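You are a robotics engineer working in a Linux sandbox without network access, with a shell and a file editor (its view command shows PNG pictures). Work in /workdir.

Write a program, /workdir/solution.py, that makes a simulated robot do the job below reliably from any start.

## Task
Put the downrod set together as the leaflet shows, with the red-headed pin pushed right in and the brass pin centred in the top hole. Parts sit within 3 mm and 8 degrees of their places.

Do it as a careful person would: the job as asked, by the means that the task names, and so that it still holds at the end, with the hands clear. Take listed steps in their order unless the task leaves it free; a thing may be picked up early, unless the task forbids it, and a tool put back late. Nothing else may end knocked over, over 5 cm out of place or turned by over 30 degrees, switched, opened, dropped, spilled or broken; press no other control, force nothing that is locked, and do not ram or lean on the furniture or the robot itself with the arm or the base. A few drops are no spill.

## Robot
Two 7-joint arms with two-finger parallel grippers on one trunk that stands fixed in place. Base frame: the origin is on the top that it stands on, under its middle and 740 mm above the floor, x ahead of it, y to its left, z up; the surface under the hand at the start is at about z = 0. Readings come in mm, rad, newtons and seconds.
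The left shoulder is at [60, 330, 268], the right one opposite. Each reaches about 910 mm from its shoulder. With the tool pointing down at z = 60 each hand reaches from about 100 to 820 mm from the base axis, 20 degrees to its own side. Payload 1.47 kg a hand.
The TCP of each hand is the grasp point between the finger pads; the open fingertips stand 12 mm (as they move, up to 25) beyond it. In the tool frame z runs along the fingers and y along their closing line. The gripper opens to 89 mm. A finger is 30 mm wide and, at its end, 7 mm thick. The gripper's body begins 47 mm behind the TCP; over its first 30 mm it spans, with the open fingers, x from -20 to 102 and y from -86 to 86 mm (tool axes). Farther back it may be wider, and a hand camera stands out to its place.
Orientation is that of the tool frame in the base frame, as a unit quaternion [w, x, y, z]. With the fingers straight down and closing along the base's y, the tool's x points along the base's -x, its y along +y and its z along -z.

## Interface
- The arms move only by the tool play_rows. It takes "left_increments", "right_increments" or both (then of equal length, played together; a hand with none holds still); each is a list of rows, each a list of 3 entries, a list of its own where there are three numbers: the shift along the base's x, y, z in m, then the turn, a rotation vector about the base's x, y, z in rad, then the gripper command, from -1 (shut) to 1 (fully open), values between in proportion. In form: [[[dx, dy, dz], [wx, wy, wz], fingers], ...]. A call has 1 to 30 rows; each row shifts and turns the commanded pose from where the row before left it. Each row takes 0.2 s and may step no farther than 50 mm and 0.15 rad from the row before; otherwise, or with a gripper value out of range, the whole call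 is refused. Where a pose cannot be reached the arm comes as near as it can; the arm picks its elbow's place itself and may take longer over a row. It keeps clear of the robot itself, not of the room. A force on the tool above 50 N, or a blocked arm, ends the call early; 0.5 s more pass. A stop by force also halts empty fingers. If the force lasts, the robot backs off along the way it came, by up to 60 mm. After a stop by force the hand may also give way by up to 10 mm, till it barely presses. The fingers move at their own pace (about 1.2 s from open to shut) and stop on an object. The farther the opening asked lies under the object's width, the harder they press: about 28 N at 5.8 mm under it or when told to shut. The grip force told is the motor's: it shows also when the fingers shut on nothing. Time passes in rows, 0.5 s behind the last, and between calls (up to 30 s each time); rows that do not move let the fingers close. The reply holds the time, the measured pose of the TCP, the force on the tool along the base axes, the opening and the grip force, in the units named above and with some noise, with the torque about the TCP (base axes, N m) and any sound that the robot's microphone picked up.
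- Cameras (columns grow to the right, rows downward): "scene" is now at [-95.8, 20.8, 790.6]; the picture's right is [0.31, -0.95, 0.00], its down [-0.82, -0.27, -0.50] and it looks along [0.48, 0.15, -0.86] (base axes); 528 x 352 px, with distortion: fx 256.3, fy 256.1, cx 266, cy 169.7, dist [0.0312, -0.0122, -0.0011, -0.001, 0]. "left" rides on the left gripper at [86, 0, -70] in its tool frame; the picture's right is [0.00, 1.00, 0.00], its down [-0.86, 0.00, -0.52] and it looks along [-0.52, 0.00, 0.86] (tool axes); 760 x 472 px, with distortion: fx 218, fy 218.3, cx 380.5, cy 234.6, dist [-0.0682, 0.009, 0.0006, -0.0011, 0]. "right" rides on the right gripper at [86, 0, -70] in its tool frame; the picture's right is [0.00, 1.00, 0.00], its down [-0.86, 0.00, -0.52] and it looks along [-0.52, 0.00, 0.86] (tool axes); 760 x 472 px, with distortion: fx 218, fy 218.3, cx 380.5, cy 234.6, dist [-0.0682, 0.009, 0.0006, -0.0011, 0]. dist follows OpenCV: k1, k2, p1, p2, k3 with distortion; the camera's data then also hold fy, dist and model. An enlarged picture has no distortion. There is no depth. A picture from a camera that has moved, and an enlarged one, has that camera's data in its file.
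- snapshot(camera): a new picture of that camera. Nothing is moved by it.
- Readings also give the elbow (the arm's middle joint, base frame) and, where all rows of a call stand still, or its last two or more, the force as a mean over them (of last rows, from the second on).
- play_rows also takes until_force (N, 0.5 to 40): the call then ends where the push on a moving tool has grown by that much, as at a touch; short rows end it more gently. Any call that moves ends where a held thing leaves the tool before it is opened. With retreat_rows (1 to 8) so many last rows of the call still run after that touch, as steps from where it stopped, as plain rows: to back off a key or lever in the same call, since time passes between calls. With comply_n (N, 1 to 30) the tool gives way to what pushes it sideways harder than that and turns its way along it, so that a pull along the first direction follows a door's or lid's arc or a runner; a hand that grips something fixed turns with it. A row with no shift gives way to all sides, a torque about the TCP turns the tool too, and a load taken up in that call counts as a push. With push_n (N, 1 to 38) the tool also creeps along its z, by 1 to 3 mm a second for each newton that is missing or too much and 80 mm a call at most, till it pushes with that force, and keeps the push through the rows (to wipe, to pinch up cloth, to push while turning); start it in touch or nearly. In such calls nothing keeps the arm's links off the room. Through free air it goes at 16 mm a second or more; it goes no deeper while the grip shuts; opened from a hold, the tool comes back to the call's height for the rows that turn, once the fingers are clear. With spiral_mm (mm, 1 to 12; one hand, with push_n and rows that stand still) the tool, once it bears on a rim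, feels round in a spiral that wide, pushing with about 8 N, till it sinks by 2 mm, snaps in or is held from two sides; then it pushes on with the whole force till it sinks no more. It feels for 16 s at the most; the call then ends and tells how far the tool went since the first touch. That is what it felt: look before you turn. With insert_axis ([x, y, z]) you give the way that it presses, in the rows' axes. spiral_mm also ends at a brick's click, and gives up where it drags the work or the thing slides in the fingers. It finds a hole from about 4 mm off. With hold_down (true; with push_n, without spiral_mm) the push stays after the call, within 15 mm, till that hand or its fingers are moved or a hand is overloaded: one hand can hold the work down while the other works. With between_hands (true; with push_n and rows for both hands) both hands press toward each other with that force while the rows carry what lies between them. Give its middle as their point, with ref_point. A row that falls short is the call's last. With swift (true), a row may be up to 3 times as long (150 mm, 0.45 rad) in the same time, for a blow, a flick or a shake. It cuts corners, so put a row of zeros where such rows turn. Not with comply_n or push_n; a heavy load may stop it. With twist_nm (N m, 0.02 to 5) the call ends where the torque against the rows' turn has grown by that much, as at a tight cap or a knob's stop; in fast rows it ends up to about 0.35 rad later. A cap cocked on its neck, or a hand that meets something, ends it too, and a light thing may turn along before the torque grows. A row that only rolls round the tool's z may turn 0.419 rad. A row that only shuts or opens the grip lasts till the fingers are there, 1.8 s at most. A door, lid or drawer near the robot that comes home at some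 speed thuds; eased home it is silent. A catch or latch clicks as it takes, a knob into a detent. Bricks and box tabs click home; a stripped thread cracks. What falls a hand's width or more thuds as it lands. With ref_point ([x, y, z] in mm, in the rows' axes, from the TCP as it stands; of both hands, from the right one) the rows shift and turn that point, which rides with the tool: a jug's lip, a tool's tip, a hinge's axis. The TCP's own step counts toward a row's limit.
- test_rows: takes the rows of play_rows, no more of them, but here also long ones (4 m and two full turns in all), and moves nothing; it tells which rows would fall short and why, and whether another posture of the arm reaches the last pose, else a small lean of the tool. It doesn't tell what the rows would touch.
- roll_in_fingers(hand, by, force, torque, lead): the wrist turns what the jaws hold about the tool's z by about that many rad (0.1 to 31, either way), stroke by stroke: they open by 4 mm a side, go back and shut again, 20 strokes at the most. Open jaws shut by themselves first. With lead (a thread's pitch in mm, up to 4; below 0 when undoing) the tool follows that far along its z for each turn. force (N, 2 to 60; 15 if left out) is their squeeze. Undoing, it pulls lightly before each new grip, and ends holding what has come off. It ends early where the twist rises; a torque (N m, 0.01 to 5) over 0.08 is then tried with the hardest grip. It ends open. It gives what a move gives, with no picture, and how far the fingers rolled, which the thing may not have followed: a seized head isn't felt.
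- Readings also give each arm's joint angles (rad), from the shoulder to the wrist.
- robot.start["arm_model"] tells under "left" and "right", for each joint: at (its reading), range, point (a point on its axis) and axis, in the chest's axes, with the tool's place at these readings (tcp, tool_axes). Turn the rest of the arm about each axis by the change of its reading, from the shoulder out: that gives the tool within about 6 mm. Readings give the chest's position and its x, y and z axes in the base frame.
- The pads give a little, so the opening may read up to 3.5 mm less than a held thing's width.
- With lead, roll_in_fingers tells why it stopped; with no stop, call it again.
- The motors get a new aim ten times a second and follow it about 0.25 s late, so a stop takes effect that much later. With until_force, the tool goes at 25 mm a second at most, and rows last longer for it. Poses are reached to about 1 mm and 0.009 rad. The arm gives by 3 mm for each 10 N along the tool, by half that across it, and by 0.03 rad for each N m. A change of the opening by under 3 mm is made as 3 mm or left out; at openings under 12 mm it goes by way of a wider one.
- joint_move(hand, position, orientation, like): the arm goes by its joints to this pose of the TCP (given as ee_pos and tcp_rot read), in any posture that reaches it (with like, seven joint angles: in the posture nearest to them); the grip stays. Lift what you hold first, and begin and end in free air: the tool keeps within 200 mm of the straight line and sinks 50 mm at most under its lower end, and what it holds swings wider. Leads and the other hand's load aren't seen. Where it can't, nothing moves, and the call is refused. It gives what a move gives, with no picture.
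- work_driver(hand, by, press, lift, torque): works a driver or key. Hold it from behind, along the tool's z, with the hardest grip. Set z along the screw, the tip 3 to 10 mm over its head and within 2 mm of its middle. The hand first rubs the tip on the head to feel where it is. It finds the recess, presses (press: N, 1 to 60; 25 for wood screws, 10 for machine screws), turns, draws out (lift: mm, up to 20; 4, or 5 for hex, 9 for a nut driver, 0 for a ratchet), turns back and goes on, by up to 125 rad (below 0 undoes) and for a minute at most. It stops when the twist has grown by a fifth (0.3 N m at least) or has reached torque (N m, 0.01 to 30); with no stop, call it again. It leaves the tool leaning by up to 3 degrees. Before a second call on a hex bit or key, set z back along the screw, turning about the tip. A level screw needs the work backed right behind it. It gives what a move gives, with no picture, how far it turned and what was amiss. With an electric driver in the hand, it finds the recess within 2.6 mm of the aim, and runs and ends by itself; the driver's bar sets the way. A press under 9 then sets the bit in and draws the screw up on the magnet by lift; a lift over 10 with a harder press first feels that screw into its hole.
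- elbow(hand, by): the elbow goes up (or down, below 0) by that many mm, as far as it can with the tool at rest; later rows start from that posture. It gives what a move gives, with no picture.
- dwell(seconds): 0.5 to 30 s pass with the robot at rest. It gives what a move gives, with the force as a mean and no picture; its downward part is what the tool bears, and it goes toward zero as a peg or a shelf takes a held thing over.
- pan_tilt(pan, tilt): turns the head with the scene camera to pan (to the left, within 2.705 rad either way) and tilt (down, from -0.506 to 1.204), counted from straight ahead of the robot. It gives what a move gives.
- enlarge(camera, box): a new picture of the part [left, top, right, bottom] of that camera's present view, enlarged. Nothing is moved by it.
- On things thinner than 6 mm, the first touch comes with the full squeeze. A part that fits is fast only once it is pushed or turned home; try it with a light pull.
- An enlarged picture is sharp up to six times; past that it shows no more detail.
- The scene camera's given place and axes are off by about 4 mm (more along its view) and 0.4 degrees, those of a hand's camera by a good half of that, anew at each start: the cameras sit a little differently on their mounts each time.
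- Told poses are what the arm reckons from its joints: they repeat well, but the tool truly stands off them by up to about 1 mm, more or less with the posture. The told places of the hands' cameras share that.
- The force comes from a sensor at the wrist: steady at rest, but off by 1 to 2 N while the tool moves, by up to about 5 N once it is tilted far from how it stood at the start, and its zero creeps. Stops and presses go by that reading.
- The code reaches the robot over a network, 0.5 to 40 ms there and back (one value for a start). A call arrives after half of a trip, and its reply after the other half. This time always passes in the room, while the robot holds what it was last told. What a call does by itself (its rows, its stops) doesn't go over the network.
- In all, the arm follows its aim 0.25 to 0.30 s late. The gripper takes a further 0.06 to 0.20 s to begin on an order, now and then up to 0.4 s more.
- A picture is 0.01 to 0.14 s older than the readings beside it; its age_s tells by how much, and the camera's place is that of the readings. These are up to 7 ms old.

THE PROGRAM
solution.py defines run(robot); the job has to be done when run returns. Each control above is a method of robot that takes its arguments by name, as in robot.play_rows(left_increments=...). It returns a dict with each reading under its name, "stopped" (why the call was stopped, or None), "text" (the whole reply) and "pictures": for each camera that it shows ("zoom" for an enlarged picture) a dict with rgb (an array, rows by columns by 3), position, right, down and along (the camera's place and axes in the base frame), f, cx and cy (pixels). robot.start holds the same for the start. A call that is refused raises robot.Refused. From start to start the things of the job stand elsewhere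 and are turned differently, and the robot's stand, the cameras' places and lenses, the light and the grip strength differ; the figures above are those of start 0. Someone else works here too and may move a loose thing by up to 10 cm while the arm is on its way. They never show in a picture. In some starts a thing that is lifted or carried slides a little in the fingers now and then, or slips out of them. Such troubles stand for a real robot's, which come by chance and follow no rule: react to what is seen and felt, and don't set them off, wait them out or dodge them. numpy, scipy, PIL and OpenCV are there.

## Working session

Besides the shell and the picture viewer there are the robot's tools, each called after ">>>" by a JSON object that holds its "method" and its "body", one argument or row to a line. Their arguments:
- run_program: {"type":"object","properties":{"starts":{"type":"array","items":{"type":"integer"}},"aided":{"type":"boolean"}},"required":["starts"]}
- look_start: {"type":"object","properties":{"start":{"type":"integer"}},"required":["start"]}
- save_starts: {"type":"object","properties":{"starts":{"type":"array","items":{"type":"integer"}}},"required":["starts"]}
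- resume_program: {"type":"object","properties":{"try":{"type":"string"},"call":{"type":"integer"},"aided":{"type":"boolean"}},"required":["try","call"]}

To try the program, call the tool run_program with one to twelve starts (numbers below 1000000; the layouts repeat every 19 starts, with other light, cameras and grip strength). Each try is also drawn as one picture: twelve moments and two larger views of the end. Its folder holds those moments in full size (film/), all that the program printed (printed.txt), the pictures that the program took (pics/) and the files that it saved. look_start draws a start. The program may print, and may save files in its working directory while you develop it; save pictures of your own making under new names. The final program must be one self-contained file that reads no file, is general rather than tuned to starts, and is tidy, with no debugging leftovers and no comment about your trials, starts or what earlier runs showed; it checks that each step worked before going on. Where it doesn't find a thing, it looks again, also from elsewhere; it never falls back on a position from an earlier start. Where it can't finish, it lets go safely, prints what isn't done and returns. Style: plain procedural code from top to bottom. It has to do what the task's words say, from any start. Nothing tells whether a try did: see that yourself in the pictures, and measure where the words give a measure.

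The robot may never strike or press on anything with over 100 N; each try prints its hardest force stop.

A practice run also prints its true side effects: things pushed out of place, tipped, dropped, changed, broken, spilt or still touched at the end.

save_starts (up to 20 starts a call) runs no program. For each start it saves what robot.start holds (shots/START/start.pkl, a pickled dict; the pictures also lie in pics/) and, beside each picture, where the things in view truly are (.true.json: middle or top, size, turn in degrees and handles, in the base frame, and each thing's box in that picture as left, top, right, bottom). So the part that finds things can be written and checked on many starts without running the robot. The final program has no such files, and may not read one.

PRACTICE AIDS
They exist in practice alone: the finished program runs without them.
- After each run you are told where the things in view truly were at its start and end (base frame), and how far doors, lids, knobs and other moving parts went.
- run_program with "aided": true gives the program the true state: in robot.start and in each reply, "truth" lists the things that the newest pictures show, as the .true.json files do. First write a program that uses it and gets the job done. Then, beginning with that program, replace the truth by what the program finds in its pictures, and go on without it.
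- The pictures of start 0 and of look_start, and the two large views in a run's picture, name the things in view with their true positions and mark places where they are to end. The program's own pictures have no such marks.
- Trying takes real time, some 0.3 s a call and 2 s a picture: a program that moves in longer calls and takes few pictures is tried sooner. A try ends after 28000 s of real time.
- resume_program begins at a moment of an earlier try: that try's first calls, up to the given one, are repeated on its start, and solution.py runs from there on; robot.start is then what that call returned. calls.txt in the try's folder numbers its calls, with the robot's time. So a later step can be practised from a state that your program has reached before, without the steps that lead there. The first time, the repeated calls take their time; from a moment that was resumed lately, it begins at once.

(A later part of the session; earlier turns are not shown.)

View /workdir/runs/049_start315/film.png

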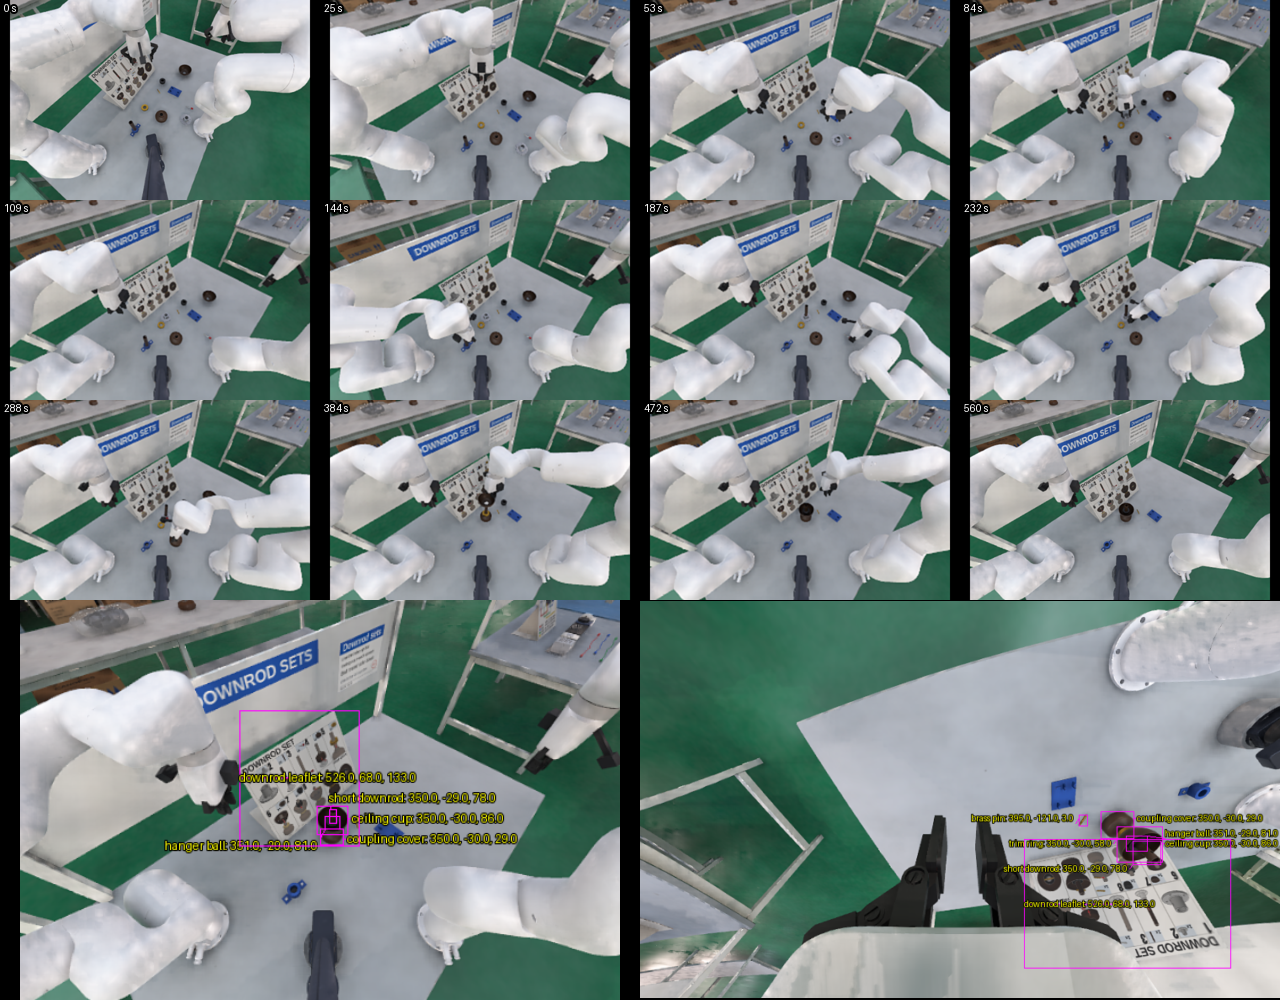

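```bash
cd /workdir && cmp solution.py dev/final_049.py && cat src/e_handling.py
```

```text
def scan(robot, hand):
    """Notes where the loose things in a wide picture are."""
    view = hand_view(hand, robot.enlarge(camera=hand, box=[180, 25, 580, 273])["pictures"]["zoom"])
    mask = open_table(view)
    tints = colours(view, mask)
    loose = [name for name in TITLES if name not in view["screens"]]
    seen = {}

    def shift(name, pose):
        return apart(middle_of(name, pose), middle_of(name, parts[name]))

    def plausible(name, pose):
        """A part is not where another is, and has only left its place if that can be seen to be empty."""
        for rival, place in seen.items():
            both = SHAPES[rival]["radius"] + SHAPES[name]["radius"]
            if rival not in PINS and apart(middle_of(name, pose), middle_of(rival, place)) < both - 16:
                return False
        return name not in parts or shift(name, pose) < 14 or (
            shift(name, pose) < 130 and in_picture(view, project(view, middle_of(name, parts[name])), 40))

    def accept(candidates):
        for score, name, pose in sorted(candidates, key=lambda found: -found[0] / USUAL_SCORE[found[1]]):
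            if score > 0.78 * USUAL_SCORE[name] and name not in seen and plausible(name, pose):
                seen[name] = pose

    candidates = find_standing(view, mask, tints, [name for name in loose if name in SIGNS])
    if "holder" not in world:
        candidates += find_rod(view, tints)
    mask[cv2.dilate(tints["blue"], np.ones((11, 11), np.uint8)) > 0] = 0
    for name in set(parts) - set(lost):
        blot(mask, view, skin_of(name, parts[name]), 4)
    for name in loose:
        if name in lost and name in SIGNS:
            candidates += find_fallen(view, mask, tints[SIGNS[name]["colour"]], name)
    accept(candidates)
    for name, pose in seen.items():
        blot(tints["red"], view, skin_of(name, pose), 2)
        blot(tints["gold"], view, skin_of(name, pose), 2)
    accept([found for name, tint in zip(PINS, ("red", "gold")) if name in loose
            for found in find_pin(view, tints[tint], name)])
    for name, pose in seen.items():
        if name not in measured or shift(name, pose) > 14:
            parts[name] = pose
            measured.discard(name)
    if "rod" in seen and upright(seen["rod"]) and apart(seen["rod"][0], world.get("holder", seen["rod"][0])) < 25:
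        world["holder"] = seen["rod"][0]
    rest = find_rest(view, tints["blue"])
    if rest and (cameras[hand]["known"] or "rest" not in world):
        world["rest"] = rest


def reluctance(hand, hands=SIDE):
    """A cost for changing to a hand, high if it is not among these or if its camera could not be checked."""
    unchecked = cameras[other(hand)]["known"] and not cameras[hand]["known"]
    return 4 * (hand in parked) + 60 * (unchecked or hand not in hands)


def hands_for(point):
    """The hands that may work at the point, the likelier first; one that holds something has to go on."""
    return list(held) or sorted(SIDE, key=lambda hand: apart(point, SHOULDER[hand]) + 50 * reluctance(hand))


def search(robot, names):
    """Looks over the table from one place after another until the named things are found."""
    names = set(names) - {load for load, _ in held.values()}
    places = [(*lost[name][:2], 260, twist) for name in names if name in lost for twist in (0, 1.5, -1.5)]
    places += [(350, y, 380, 0) for y in (0, 280, -280)]
    places += [(x, y, 260, twist) for twist in (0, 1.5) for x in (250, 430) for y in (-120, 120, -400, 400)]
    for x, y, z, twist in places:
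        if all(name in parts or name in world for name in names):
            return
        place = np.array([x, y, z], float)
        for hand, back, more in itertools.product(hands_for(place), (0, 70), (0, 1.0, -1.0)):
            away = unit(flat(place - SHOULDER[hand]))
            push = max(230 - apart(place, SHOULDER[hand]), -back)
            if go(robot, hand, (place + push * away, tool_axes(twist + more))):
                scan(robot, hand)
                break
    missing = [name for name in TITLES if name in names and name not in parts]
    for name in missing:
        lost.setdefault(name, np.array([350.0, 0.0, 0.0]))
    if missing:
        raise Setback("cannot find the " + ", the ".join(TITLES[name] for name in missing))


def sighting(robot, hand, name, margin):
    pose, shape = parts[name], SHAPES[name]
    if name == "rod" and upright(pose):
        return look(robot, hand, pose[0] + ROD_HOLE * pose[1][:, 2], 22 + margin)
    return look(robot, hand, middle_of(name, pose), max(shape["radius"], shape["height"] / 2) + margin)


def near_rest(point):
    return "rest" in world and apart(point, world["rest"][0]) < 75


def belly(name, pose):
    """The point on the underside of a lying pin where its weight bears."""
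    along, radius = PIN_BELLIES[name]
    return pose[0] + along * pose[1][:, 2] - radius * UP


def floor_under(name, pose):
    """The height of what a pin lies on: the table or the plate of the pin rest."""
    point, (_, _, length, width, plate) = belly(name, pose), REST_BLOCKS[0]
    if not near_rest(point):
        return 0.0
    x, y, _ = np.abs((point - world["rest"][0]) @ world["rest"][1])
    return plate if (x < length and y < width) or point[2] > 0.6 * plate else 0.0


def settled(name, pose):
    """The pose without the small errors that leave a part sunk in, or a pin hovering or slightly aslant."""
    if name not in PINS:
        return shifted(pose, UP * max(-skin_of(name, pose)[:, 2].min(), 0))
    for slope in (0, RED_SLOPE) if name == "red" else (0,):
        direction = unit(unit(flat(pose[1][:, 2])) + slope * UP)
        if direction @ pose[1][:, 2] > np.cos(0.045):
            pose = middle_of(name, pose) - direction * SHAPES[name]["height"] / 2, axes_along(direction)
    hover = belly(name, pose)[2] - floor_under(name, pose)
    return shifted(pose, -hover * UP) if hover < 1.5 else pose


def measure(name, views):
    """Refines a loose part's pose from close views. If it is not there, forgets it and returns False."""
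    pose, height = parts[name], SHAPES[name]["height"]
    if name in PINS:
        pose, score = fit(name, views[:1], pose, [6, 6, 0, 0, 0, 0.15], 12, pivot=height / 2)
        if len(views) > 1:
            pose, score = fit(name, views, pose, [4, 4, 4, 0.1, 0.1, 0], 8, frame=pose[1], pivot=height / 2)
        elif near_rest(middle_of(name, pose)):
            rest, likeness = fit("rest", views, world["rest"], [2, 2, 0, 0, 0, 0.02], 5)
            world["rest"] = rest if likeness > 0.35 else world["rest"]
    elif not upright(pose) or (name in lost and name != "rod"):
        pose, score = any_attitude(name, views, middle_of(name, pose), bearing(pose[1][:, 2]), 12, [pose])
    if name not in PINS and upright(pose):
        rise = 2.0 * (name == "rod")
        standing = pose[0] if rise else flat(pose[0]), turn(UP * bearing(pose[1][:, 0]))
        pose, score = fit(name, views[-1:], standing, [8, 8, rise, 0, 0, 0], 12)
        if SHAPES[name]["holes"]:
            pose, score = fit(name, views[-1:], spun(name, views, pose), [2, 2, rise / 4, 0, 0, 0.05], 1)
    if min(score, match(name, views[-1], pose, 0)["score"]) < 0.5 * USUAL_SCORE[name]:
        forget(name)
        return False
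    parts[name] = settled(name, pose)
    measured.add(name)
    return True


# ---------------------------------------------------------------- picking up and putting down

def standing_grasps(name, origin, axes):
    width, tips = GRIPS[name]
    yaws = np.radians(np.arange(0, 360, 15))
    if name == "rod":
        yaws = bearing(axes[:, 0]) + np.radians([0, 15, -15, 30, -30, 180, 165, 195, 150, 210])
    for yaw, pitch in itertools.product(yaws, (0, 0.2, 0.35, 0.5, -0.3)):
        tool = tool_axes(yaw, pitch)
        edge = 0 if name in ("cup", "rod") else 8 * np.sign(pitch)
        contact = origin + UP * (tips + (16 - abs(edge)) * abs(np.sin(pitch)))
        for side in (CUP_WALL, -CUP_WALL) if name == "cup" else (0,):
            yield dict(pose=(contact - tool @ [edge, side, fingertip(width)], tool), width=width, gap=width + 19,
                       cost=(60 if name in ("cup", "rod") else 25) * abs(pitch), direct=True)


def pin_grasps(name, origin, axes):
    """A direct grasp holds the rear end only, with the rest of the pin standing out under the camera.

    A pinch tells where along the pin the pads press, how far that is from their middle, and the hand's lean."""
    if name == "red":
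        leans = [(0, 0), (0, 0.2), (0, -0.2), (0.3, 0), (-0.3, 0), (0.3, 0.15), (0.3, -0.15), (0, 0.45), (0, -0.45)]
        pinches = [(44, edge, *lean) for edge in (10, -10) for lean in leans] + [(44, 0, 0, 0)]
        places = (7, 15, 23, 31, 42)
    else:
        pinches = [(37.5, edge, 0, 0) for edge in (11.5, -11.5, 13, -13)]
        places = (7, 14, 21)
    pinches += [(along, edge, 0, 0) for along in places for edge in (13, 0, -13)]
    pinches += [(along, 13.5 * np.sign(pitch), pitch, 0) for along in places for pitch in (0.35, 0.7, -0.35, -0.7)]
    head = origin + np.vstack([circle(6.5, z, 8) for z in (36, 43, 50)]) @ axes.T
    for (along, edge, pitch, roll), toward, spare in itertools.product(pinches, (-1, 1), (12, 7)):
        width = 13 if name == "red" and along > RED_SHAFT else 6
        slope = -np.arcsin(toward * axes[2, 2]) + (RED_SLOPE * toward if name == "red" else 0)
        tool = tool_axes(bearing(toward * axes[:, 2]), slope + pitch, roll)
        contact = origin + along * axes[:, 2]
        floor = REST_BLOCKS[0][4] if contact[2] > width / 2 + 1.8 and near_rest(contact) else 0
        outer = (width + spare) / 2 + 7
        corners = block((-15 - edge, 15 - edge), (-outer, outer), (0, 0), gap=99)
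        depth = min(5, contact[2] - floor - 0.7 + (corners @ tool[2]).min())
        tips = contact - tool @ [edge, 0, -depth]
        x, _, z = ((head - tips) @ tool).T
        if depth > 1.1 and not (name == "red" and width < 13 and ((np.abs(x) < 16.5) & (z < 1)).any()):
            direct = along > 36 and 0 < edge < 12 and toward < 0 and pitch <= 0
            yield dict(pose=(tips - fingertip(width) * tool[:, 2], tool), width=width, gap=width + spare, direct=direct,
                       cost=30 * np.hypot(pitch, roll) + 35 * (not direct) + (12 - spare) + 5 * (abs(edge) > 12))


def tipped_cup_grasps(name, origin, axes):
    """A cup that leans on something is still taken by its wall. One that seems upturned first gets a close look."""
    if axes[2, 2] < 0:
        if name in measured:
            raise Setback(f"the {TITLES[name]} lies mouth down, where it is too wide for the fingers")
        origin, axes = flat(middle_of(name, (origin, axes))), LEVEL
    for grasp in standing_grasps(name, np.zeros(3), LEVEL):
        yield dict(grasp, pose=compose((origin, align(UP, axes[:, 2])), grasp["pose"]))


def fallen_grasps(name, origin, axes):
    """Grasps across the widest section, leaning so that the hand can then turn the part towards upright."""
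    width, along = WAISTS[name]
    axis, contact = axes[:, 2], origin + along * axes[:, 2]
    yaws = np.arange(12) * np.pi / 6 if axis[2] < -0.98 else bearing(axis) + np.array([0, np.pi])
    sideways = [(0, 22), (0, 11)] + ([] if axis[2] < -0.98 else [(0.35, 11), (-0.35, 11)])
    for yaw, pitch, (roll, spare) in itertools.product(yaws, (0.75, 0.6, 0.45, 0.3, 0, -0.3, -0.6, -0.9), sideways):
        tool, gap = turn(roll * axis) @ tool_axes(yaw, pitch), min(width + spare, 88.5)
        slant = np.arctan2(axis @ tool[:, 0], -axis @ tool[:, 2])
        depth = min(9, (contact[2] - 1 - np.abs(tool[2, :2]) @ [16, gap / 2 + 7]) / -tool[2, 2])
        cost = 40 * max(slant - 1, -slant - 0.6, 0) + 15 * abs(pitch) + 25 * abs(roll) + 22 - spare
        yield dict(pose=(contact - tool[:, 2] * (fingertip(width) - depth), tool), width=width, gap=gap,
                   direct=False, cost=np.inf if depth < 2 else cost)


def grasps(name):
    """The ways to take hold of a part, each with its pose, the pose above it, its room and its cost."""
    fallen = tipped_cup_grasps if name == "cup" else fallen_grasps
    kind = pin_grasps if name in PINS else standing_grasps if upright(parts[name]) else fallen
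    either_way = name in ("rod", "ring", "brass") and not upright(parts[name])
    poses = [parts[name], reversed_pose(name, parts[name])] if either_way else [parts[name]]
    options, obstacles = [dict(grasp, part=pose) for pose in poses for grasp in kind(name, *pose)], obstacles_but(name)
    top = skin_of(name, parts[name])[:, 2].max()
    for grasp in options:
        pose = grasp["pose"]
        grasp["above"] = shifted(pose, UP * max(top + 55 - pose[0][2], 45))
        grasp["room"] = -np.inf
        if grasp["cost"] < np.inf and min(strain(hand, pose) for hand in SIDE) < np.inf:
            shut = hand_points(grasp["width"])
            points = np.vstack([hand_points(grasp["gap"]), shut[shut[:, 2] > 0]])
            floor = min(pose[0][2] + (points @ pose[1][2]).min() + 0.5, 4)
            grasp["room"] = clearance([shifted(pose, UP * z) for z in (0, 12, 30, 60)], points,
                                      obstacles[obstacles[:, 6] > floor])
        grasp["cost"] += 0.8 * max(16 - grasp["room"], 0) + 8 * max(3 - grasp["room"], 0) + 60 * (grasp["room"] < 1)
        grasp["cost"] += 25 * sum(unlike(pose, tried) < 8 for tried in botched)
    return options


def first_reached(robot, options):
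    """Goes to the goal of the cheapest option that can be reached, and returns that option or None.

    An option is a dict with a cost, the hand, its goal and the poses that are to follow (then)."""
    failed = []
    for option in sorted(options, key=lambda option: option["cost"]):
        hand, goal = option["hand"], option["goal"]
        if option["cost"] == np.inf or len(failed) > 90:
            break
        if any(hand == tried and np.linalg.norm(goal[0] - pose[0]) < 30
               and np.linalg.norm(turn_between(pose[1], goal[1]) * [3, 3, 1]) < 0.4 for tried, pose in failed):
            continue
        jaws[hand] = option.get("gap", jaws[hand])
        if go(robot, hand, goal, option["then"]):
            return option
        failed.append((hand, goal))
    return None


def approach(robot, name, hands, aside):
    """Takes a hand over the best grasp that it can reach, or high up to one side of it."""
    options = []
    for grasp, hand, side in itertools.product(grasps(name), SIDE, (60, -60) if aside else (0,)):
        goal = shifted(grasp["above"], 100 * aside * UP + side * flat(grasp["pose"][1][:, 1]))
        cost = grasp["cost"] + strain(hand, grasp["pose"]) + reluctance(hand, hands)
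        cost += 0.1 * strain(hand, goal) if aside else 0.02 * min(unlike(goal, aim[hand]), 300)
        options.append(dict(grasp, cost=cost, hand=hand, goal=goal, then=[grasp["above"], grasp["pose"]], grasp=grasp))
    option = first_reached(robot, options)
    if option is None:
        forget(name)
        raise Setback(f"no hand can reach the {TITLES[name]}")
    return option["hand"], option["grasp"]


def close_in(robot, name, hands):
    """Looks at a part from aside and from over its best grasp, until that grasp stays the best.

    Returns the hand and the grasp, or None if the part is not where it was thought to be."""
    expected = middle_of(name, parts[name])
    hand, _ = approach(robot, name, hands, aside=True)
    scan(robot, hand)
    views = [sighting(robot, hand, name, 18)]
    if apart(middle_of(name, parts[name]), expected) > 25 or not measure(name, views):
        return None
    for patience in (10, 20, 40, np.inf):
        hand, planned = approach(robot, name, hands, aside=False)
        views.append(sighting(robot, hand, name, 15))
        if not measure(name, views):
            return None
        grasp = min(grasps(name), key=lambda grasp: unlike(grasp["pose"], planned["pose"]))
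        if unlike(grasp["pose"], planned["pose"]) < 20 and grasp["cost"] < planned["cost"] + patience:
            return hand, grasp
    return None


def pick(robot, name, hands=SIDE):
    """Takes hold of a loose part, if possible with one of these hands, and lifts it; returns the hand."""
    for hand in SIDE:
        unwind(robot, hand)
    for _ in range(7):
        search(robot, [name])
        hand, grasp = close_in(robot, name, hands) or (None, None)
        if hand and grasp["room"] > 1:
            take(robot, hand, name, grasp)
            return hand
        if hand and not make_room(robot, name, [grasp["pose"]], hand_points(grasp["gap"])):
            rake(robot, name)
    raise Setback(f"could not get to the {TITLES[name]}")


def take(robot, hand, name, grasp):
    move(robot, hand, grasp["above"])
    way_out[hand] = grasp["above"]
    measured.discard(name)
    botched.append(grasp["pose"])
    if not feel(robot, hand, grasp["pose"], force=6) and aim[hand][0][2] > grasp["pose"][0][2] + 1.5:
        raise Setback(f"the fingers touched something above the {TITLES[name]}")
    if name in PINS and grasp["width"] < 10:
        feel(robot, hand, shifted(grasp["pose"], -2.5 * UP), force=2.5, step=0.5)
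    width = grip(robot, hand, 0.0)
    if not -3.5 < width - grasp["width"] < 3 or width < 1.5:
        jaws[hand] = grasp["gap"]
        raise Setback(f"the fingers closed to {width:.0f} mm, not on the {TITLES[name]}")
    origin, axes = relative(pose_of(hand), grasp["part"])
    if name != "cup":
        origin, axes = origin * [1, 0, 1], align(axes[:, 2], unit(axes[:, 2] * [1, 0, 1])) @ axes
    held[hand] = name, (origin, axes)
    holds[hand] = dict(width=width, direct=grasp["direct"])
    del parts[name]
    lost.pop(name, None)
    botched.clear()
    way_out[hand] = shifted(aim[hand], 45 * UP)
    back_off(robot, hand)


def fit_load(robot, hand, view=None):
    """Measures how the held part sits in the fingers now. False if it does not look as it should."""
    name, seat = held[hand]
    shape = SHAPES[name]
    if not cameras[hand]["known"]:
        return True
    if view is None:
        middle = middle_of(name, compose(pose_of(hand), seat))
        view = look(robot, hand, middle, max(shape["radius"], shape["height"] / 2) + 14)
    spread = dict(red=[1.5, 0.3, 1, 0, 0.04, 0.01], brass=[1.5, 0.3, 1, 0, 0.04, 0.01], cup=[3, 3, 3, 0.05, 0.06, 0],
                  rod=[2, 0.5, 3, 0.005, 0.04, 0.04]).get(name, [3, 0.7, 3, 0.01, 0.06, 0])
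    pivot = (np.array([0, 0, 20]) - seat[0]) @ seat[1][:, 2]
    origin, axes = compose(view["tool"], seat)
    frame, sight, best = view["tool"][1], unit(middle_of(name, (origin, axes)) - view["eye"]), 0.0
    slides = (0,) if name in PINS else (0, 5, -5, 10, -10, 15)
    for swivel, slide in itertools.product((0, 0.12, -0.12, 0.3, -0.3), slides):
        turned = turn(swivel * frame[:, 1]) @ axes
        guess = origin + (axes - turned)[:, 2] * pivot + slide * sight, turned
        reach = np.array([4 if name == "cup" else 1.5, 13 if slide else 8])
        pose, score = fit(name, [view], guess, spread, reach, frame, pivot)
        if score > max(best, 0.6 * USUAL_SCORE[name]):
            held[hand], best = (name, relative(view["tool"], pose)), score
        if best > 0.82 * USUAL_SCORE[name]:
            break
    return best > 0


def measure_load(robot, hand, view=None):
    if not fit_load(robot, hand, view):
        raise Setback(f"the {TITLES[held[hand][0]]} does not sit in the fingers as it should")


def tool_for(seat, axes, origin, direction):
    """The tool's pose, turned as little as may be from axes, that puts its load's origin and z there."""
    axes = align(axes @ seat[1][:, 2], direction) @ axes
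    return origin - axes @ seat[0], axes


def let_go(robot, hand, by=12.0):
    name, seat = held.pop(hand)
    parts[name] = compose(pose_of(hand), seat)
    grip(robot, hand, now[hand + "_grip_width"] + by)


def free_spots(name, near):
    """Spots on the table, with their costs, where a part has room around it and both hands can work at it."""
    spots, obstacles = block((140, 470), (-300, 300), (0, 0), gap=10), obstacles_but(name)
    if "coupling" in measured and "red" not in fitted:
        origin, axes = parts["coupling"]
        obstacles = np.vstack([obstacles, (*origin[:2], bearing(axes[:, 0]), 100, 30, 0, SOCKET_TOP)])
    if name == "coupling" and "brass" in parts:
        obstacles = np.vstack([obstacles, (*middle_of("brass", parts["brass"])[:2], 0, 0, 0, 30, SOCKET_TOP)])
    free = np.minimum((box_gaps(spots, obstacles) + np.where(obstacles[:, 6] < 30, 25, 0)).min(1),
                      leaflet_gap(spots) - 15)
    origin, axes = world["leaflet"]
    on_table = [pose[0] for pose in parts.values()] + list(SHOULDER.values())
    on_table += [origin + side * axes[:, 1] * LEAFLET_WIDTH / 2 for side in (1, -1)]
    hull = cv2.convexHull(np.array(on_table)[:, :2].astype(np.float32))
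    outside = np.array([-cv2.pointPolygonTest(hull, (float(x), float(y)), True) for x, y, _ in spots])
    reach = np.array([np.linalg.norm(spots - shoulder, axis=1) for shoulder in SHOULDER.values()])
    cost = (-np.minimum(free, 135) + 2 * np.maximum(outside + 10, 0) + np.maximum(240 - reach.min(0), 0)
            + 0.6 * np.maximum(reach.max(0) - 560, 0) + 0.5 * np.maximum(220 - np.linalg.norm(spots, axis=1), 0)
            + 0.04 * np.linalg.norm(spots - flat(near), axis=1))
    chosen = []
    while len(chosen) < 10:
        chosen.append((spots[cost.argmin()], cost.min()))
        cost[np.linalg.norm(spots - chosen[-1][0], axis=1) < 40] = np.inf
    return chosen


def righting(hand):
    """The pitch of the hand at which its load is as it would rest on the table."""
    name, seat = held[hand]
    slant = np.arctan2(seat[1][0, 2], -seat[1][2, 2])
    return np.sign(slant) * dict(red=np.pi / 2 - RED_SLOPE, brass=np.pi / 2).get(name, 0.0) - slant


def resting(hand, spot, yaw, limit):
    """The tool's pose that sets its load down at the spot, righted as far as a pitch within the limit does that.

    Also tells how far the load has yet to sink from there, where the hand would meet the table first."""
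    name, seat = held[hand]
    axes, points = tool_axes(yaw, np.clip(righting(hand), -limit, limit)), hand_points(gap_of(hand) + 10)
    load = -(skin_of(name, seat) @ axes[2]).min()
    height = max(load + 0.3, (np.where(points[:, 2] > -40, 0.6, 6) - points @ axes[2]).max())
    return (flat(spot - axes @ middle_of(name, seat)) + height * UP, axes), height - load


def put_down(robot, hand, rating=None):
    """Sets the held part on a free spot; one that had fallen over as near to upright as the table allows.

    rating tells a further cost for a spot and a bearing of the part's x; pins are laid along the base's x."""
    fit_load(robot, hand)
    name, seat = held[hand]
    along, needed = bearing((tool_axes(0) @ seat[1])[:, 2 if name in PINS else 0]), abs(righting(hand))
    limits = [np.pi] + [limit for limit in (1.42, 1.3, 1.1, 0.9, 0.7, 0.5) if limit < needed]
    options, points, obstacles = [], hand_points(gap_of(hand) + 10), obstacles_but()
    for (spot, cramped), angle in itertools.product(free_spots(name, aim[hand][0]), np.arange(12) * np.pi / 12):
        rated = 0.6 * cramped + (rating(spot, angle) if rating else 0)
        for way, limit in itertools.product((angle, angle + np.pi), limits):
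            goal, sink = resting(hand, spot, way - along, limit)
            askew, tilt = dict(brass=abs(np.sin(way)), red=abs(way - np.pi)).get(name, 0), max(needed - limit, 0)
            falls_back = tilt > 2.1
            cost = (rated + strain(hand, goal) + 25 * askew + sink
                    + dict(rod=300, ball=25).get(name, 70) * tilt + 150 * falls_back)
            if cost < np.inf and sink < 14 and clearance([goal], points, obstacles) > 6:
                options.append(dict(cost=cost, hand=hand, goal=shifted(goal, 55 * UP), then=[goal],
                                    plan=(spot, way - along, limit), tilt=tilt))
    option = first_reached(robot, options)
    if option is None:
        raise Setback(f"there is no place to put the {TITLES[name]}")
    fit_load(robot, hand)
    goal, sink = resting(hand, *option["plan"])
    way_out[hand] = shifted(goal, 60 * UP)
    move(robot, hand, shifted(goal, 50 * UP))
    if not feel(robot, hand, goal, force=4) and aim[hand][0][2] > goal[0][2] + 5:
        barred.append((hand, goal))
        raise Setback(f"the {TITLES[name]} met something above the table")
    let_go(robot, hand, 10)
    back_off(robot, hand)
    if option["tilt"] > 0 or sink > 3.5:
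        forget(name)


def make_room(robot, name, poses, points):
    """Moves the loose part that is most in the way of a hand in these poses; False if there is none."""
    loose = [rival for rival in parts if rival not in fitted + [name]]
    placed = np.vstack([origin + points @ axes.T for origin, axes in poses])
    rooms = [box_gaps(placed, np.array(boxes_of(rival, parts[rival]))).min() for rival in loose]
    if min(rooms, default=30) > 10 or world.get("clearing"):
        return False
    world["clearing"] = True
    try:
        put_down(robot, pick(robot, loose[np.argmin(rooms)]))
    finally:
        world["clearing"] = False
    return True


def rakes(name):
    """The ways to push a low part 40 mm along the table with the tips of the shut fingers."""
    skin, middle, points = skin_of(name, parts[name]), middle_of(name, parts[name]), hand_points(0)
    if skin[:, 2].min() > 18 or skin[:, 2].max() > 100:
        return
    floor, obstacles = floor_under(name, parts[name]) if name in PINS else 0.0, obstacles_but(name)
    obstacles = obstacles[obstacles[:, 6] > floor]
    leans = [(0, 0), (0.4, 0), (0.75, 0), (-0.4, 0), (-0.7, 0), (0, 0.4), (0, -0.4), (0, 0.7), (0, -0.7)]
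    faces = [(0, 0), (np.pi, 0), *itertools.product((np.pi / 2, -np.pi / 2), (0, 11, -11))]
    for angle in bearing(parts[name][1][:, 2]) + np.arange(12) * np.pi / 6:
        way = heading(angle)
        gaps = [box_gaps(skin + way * far, obstacles).min() for far in (0, 10, 20, 30, 40)]
        if min(gaps) < min(gaps[0], 2) - 1:
            continue
        for (yaw, aside), lean in itertools.product(faces, leans):
            axes = tool_axes(angle + yaw, *lean)
            hand = points @ axes.T
            hand -= hand[hand[:, 2] < hand[:, 2].min() + 1].mean(0)
            rear = ((skin - middle) @ way).min() - (hand[hand[:, 2] < np.ptp(skin[:, 2]) + 2] @ way).max() - 3
            tips = flat(middle) + rear * way + aside * np.cross(UP, way) + (floor + 1.2) * UP
            start = tips + hand[0] - axes @ points[0], axes
            poses = [shifted(start, by) for by in (-70 * axes[:, 2], -30 * axes[:, 2], 0, 20 * way, 43 * way)]
            room = clearance(poses, points, obstacles[obstacles[:, 6] > floor + 1])
            if room > 2:
                yield dict(goal=poses[0], then=poses[2:], gap=0.0,
                           cost=10 * np.hypot(*lean) + 0.5 * abs(aside) - 2 * min(room, 10) - (gaps[-1] - gaps[0]))


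def rake(robot, name):
    """Pushes a part that the fingers cannot get round out into the open."""
    option = first_reached(robot, [dict(way, hand=hand, cost=way["cost"] + strain(hand, way["goal"]) + reluctance(hand))
                                   for way in rakes(name) for hand in SIDE])
    if option is None:
        raise Setback(f"there is no room to take the {TITLES[name]}")
    hand, (start, _, end) = option["hand"], option["then"]
    way_out[hand] = aim[hand]
    forget(name)
    if feel(robot, hand, start, force=4) or aim[hand][0][2] < start[0][2] + 1.5:
        feel(robot, hand, shifted(aim[hand], end[0] - start[0]), force=6, step=3)
        way_out[hand] = shifted(aim[hand], option["goal"][0] - start[0] - 0.1 * (end[0] - start[0]))
    back_off(robot, hand)


def fetch(robot, name, hands=SIDE):
    """Gets the part into one of these hands, held so that it can be fitted; returns that hand."""
    for _ in range(7):
        for hand in list(held):
            if held[hand][0] == name and holds[hand]["direct"] and reluctance(hand, hands) < 60:
                return hand
            put_down(robot, hand)
        pick(robot, name, hands)
    raise Setback(f"could not get the right hold of the {TITLES[name]}")
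```

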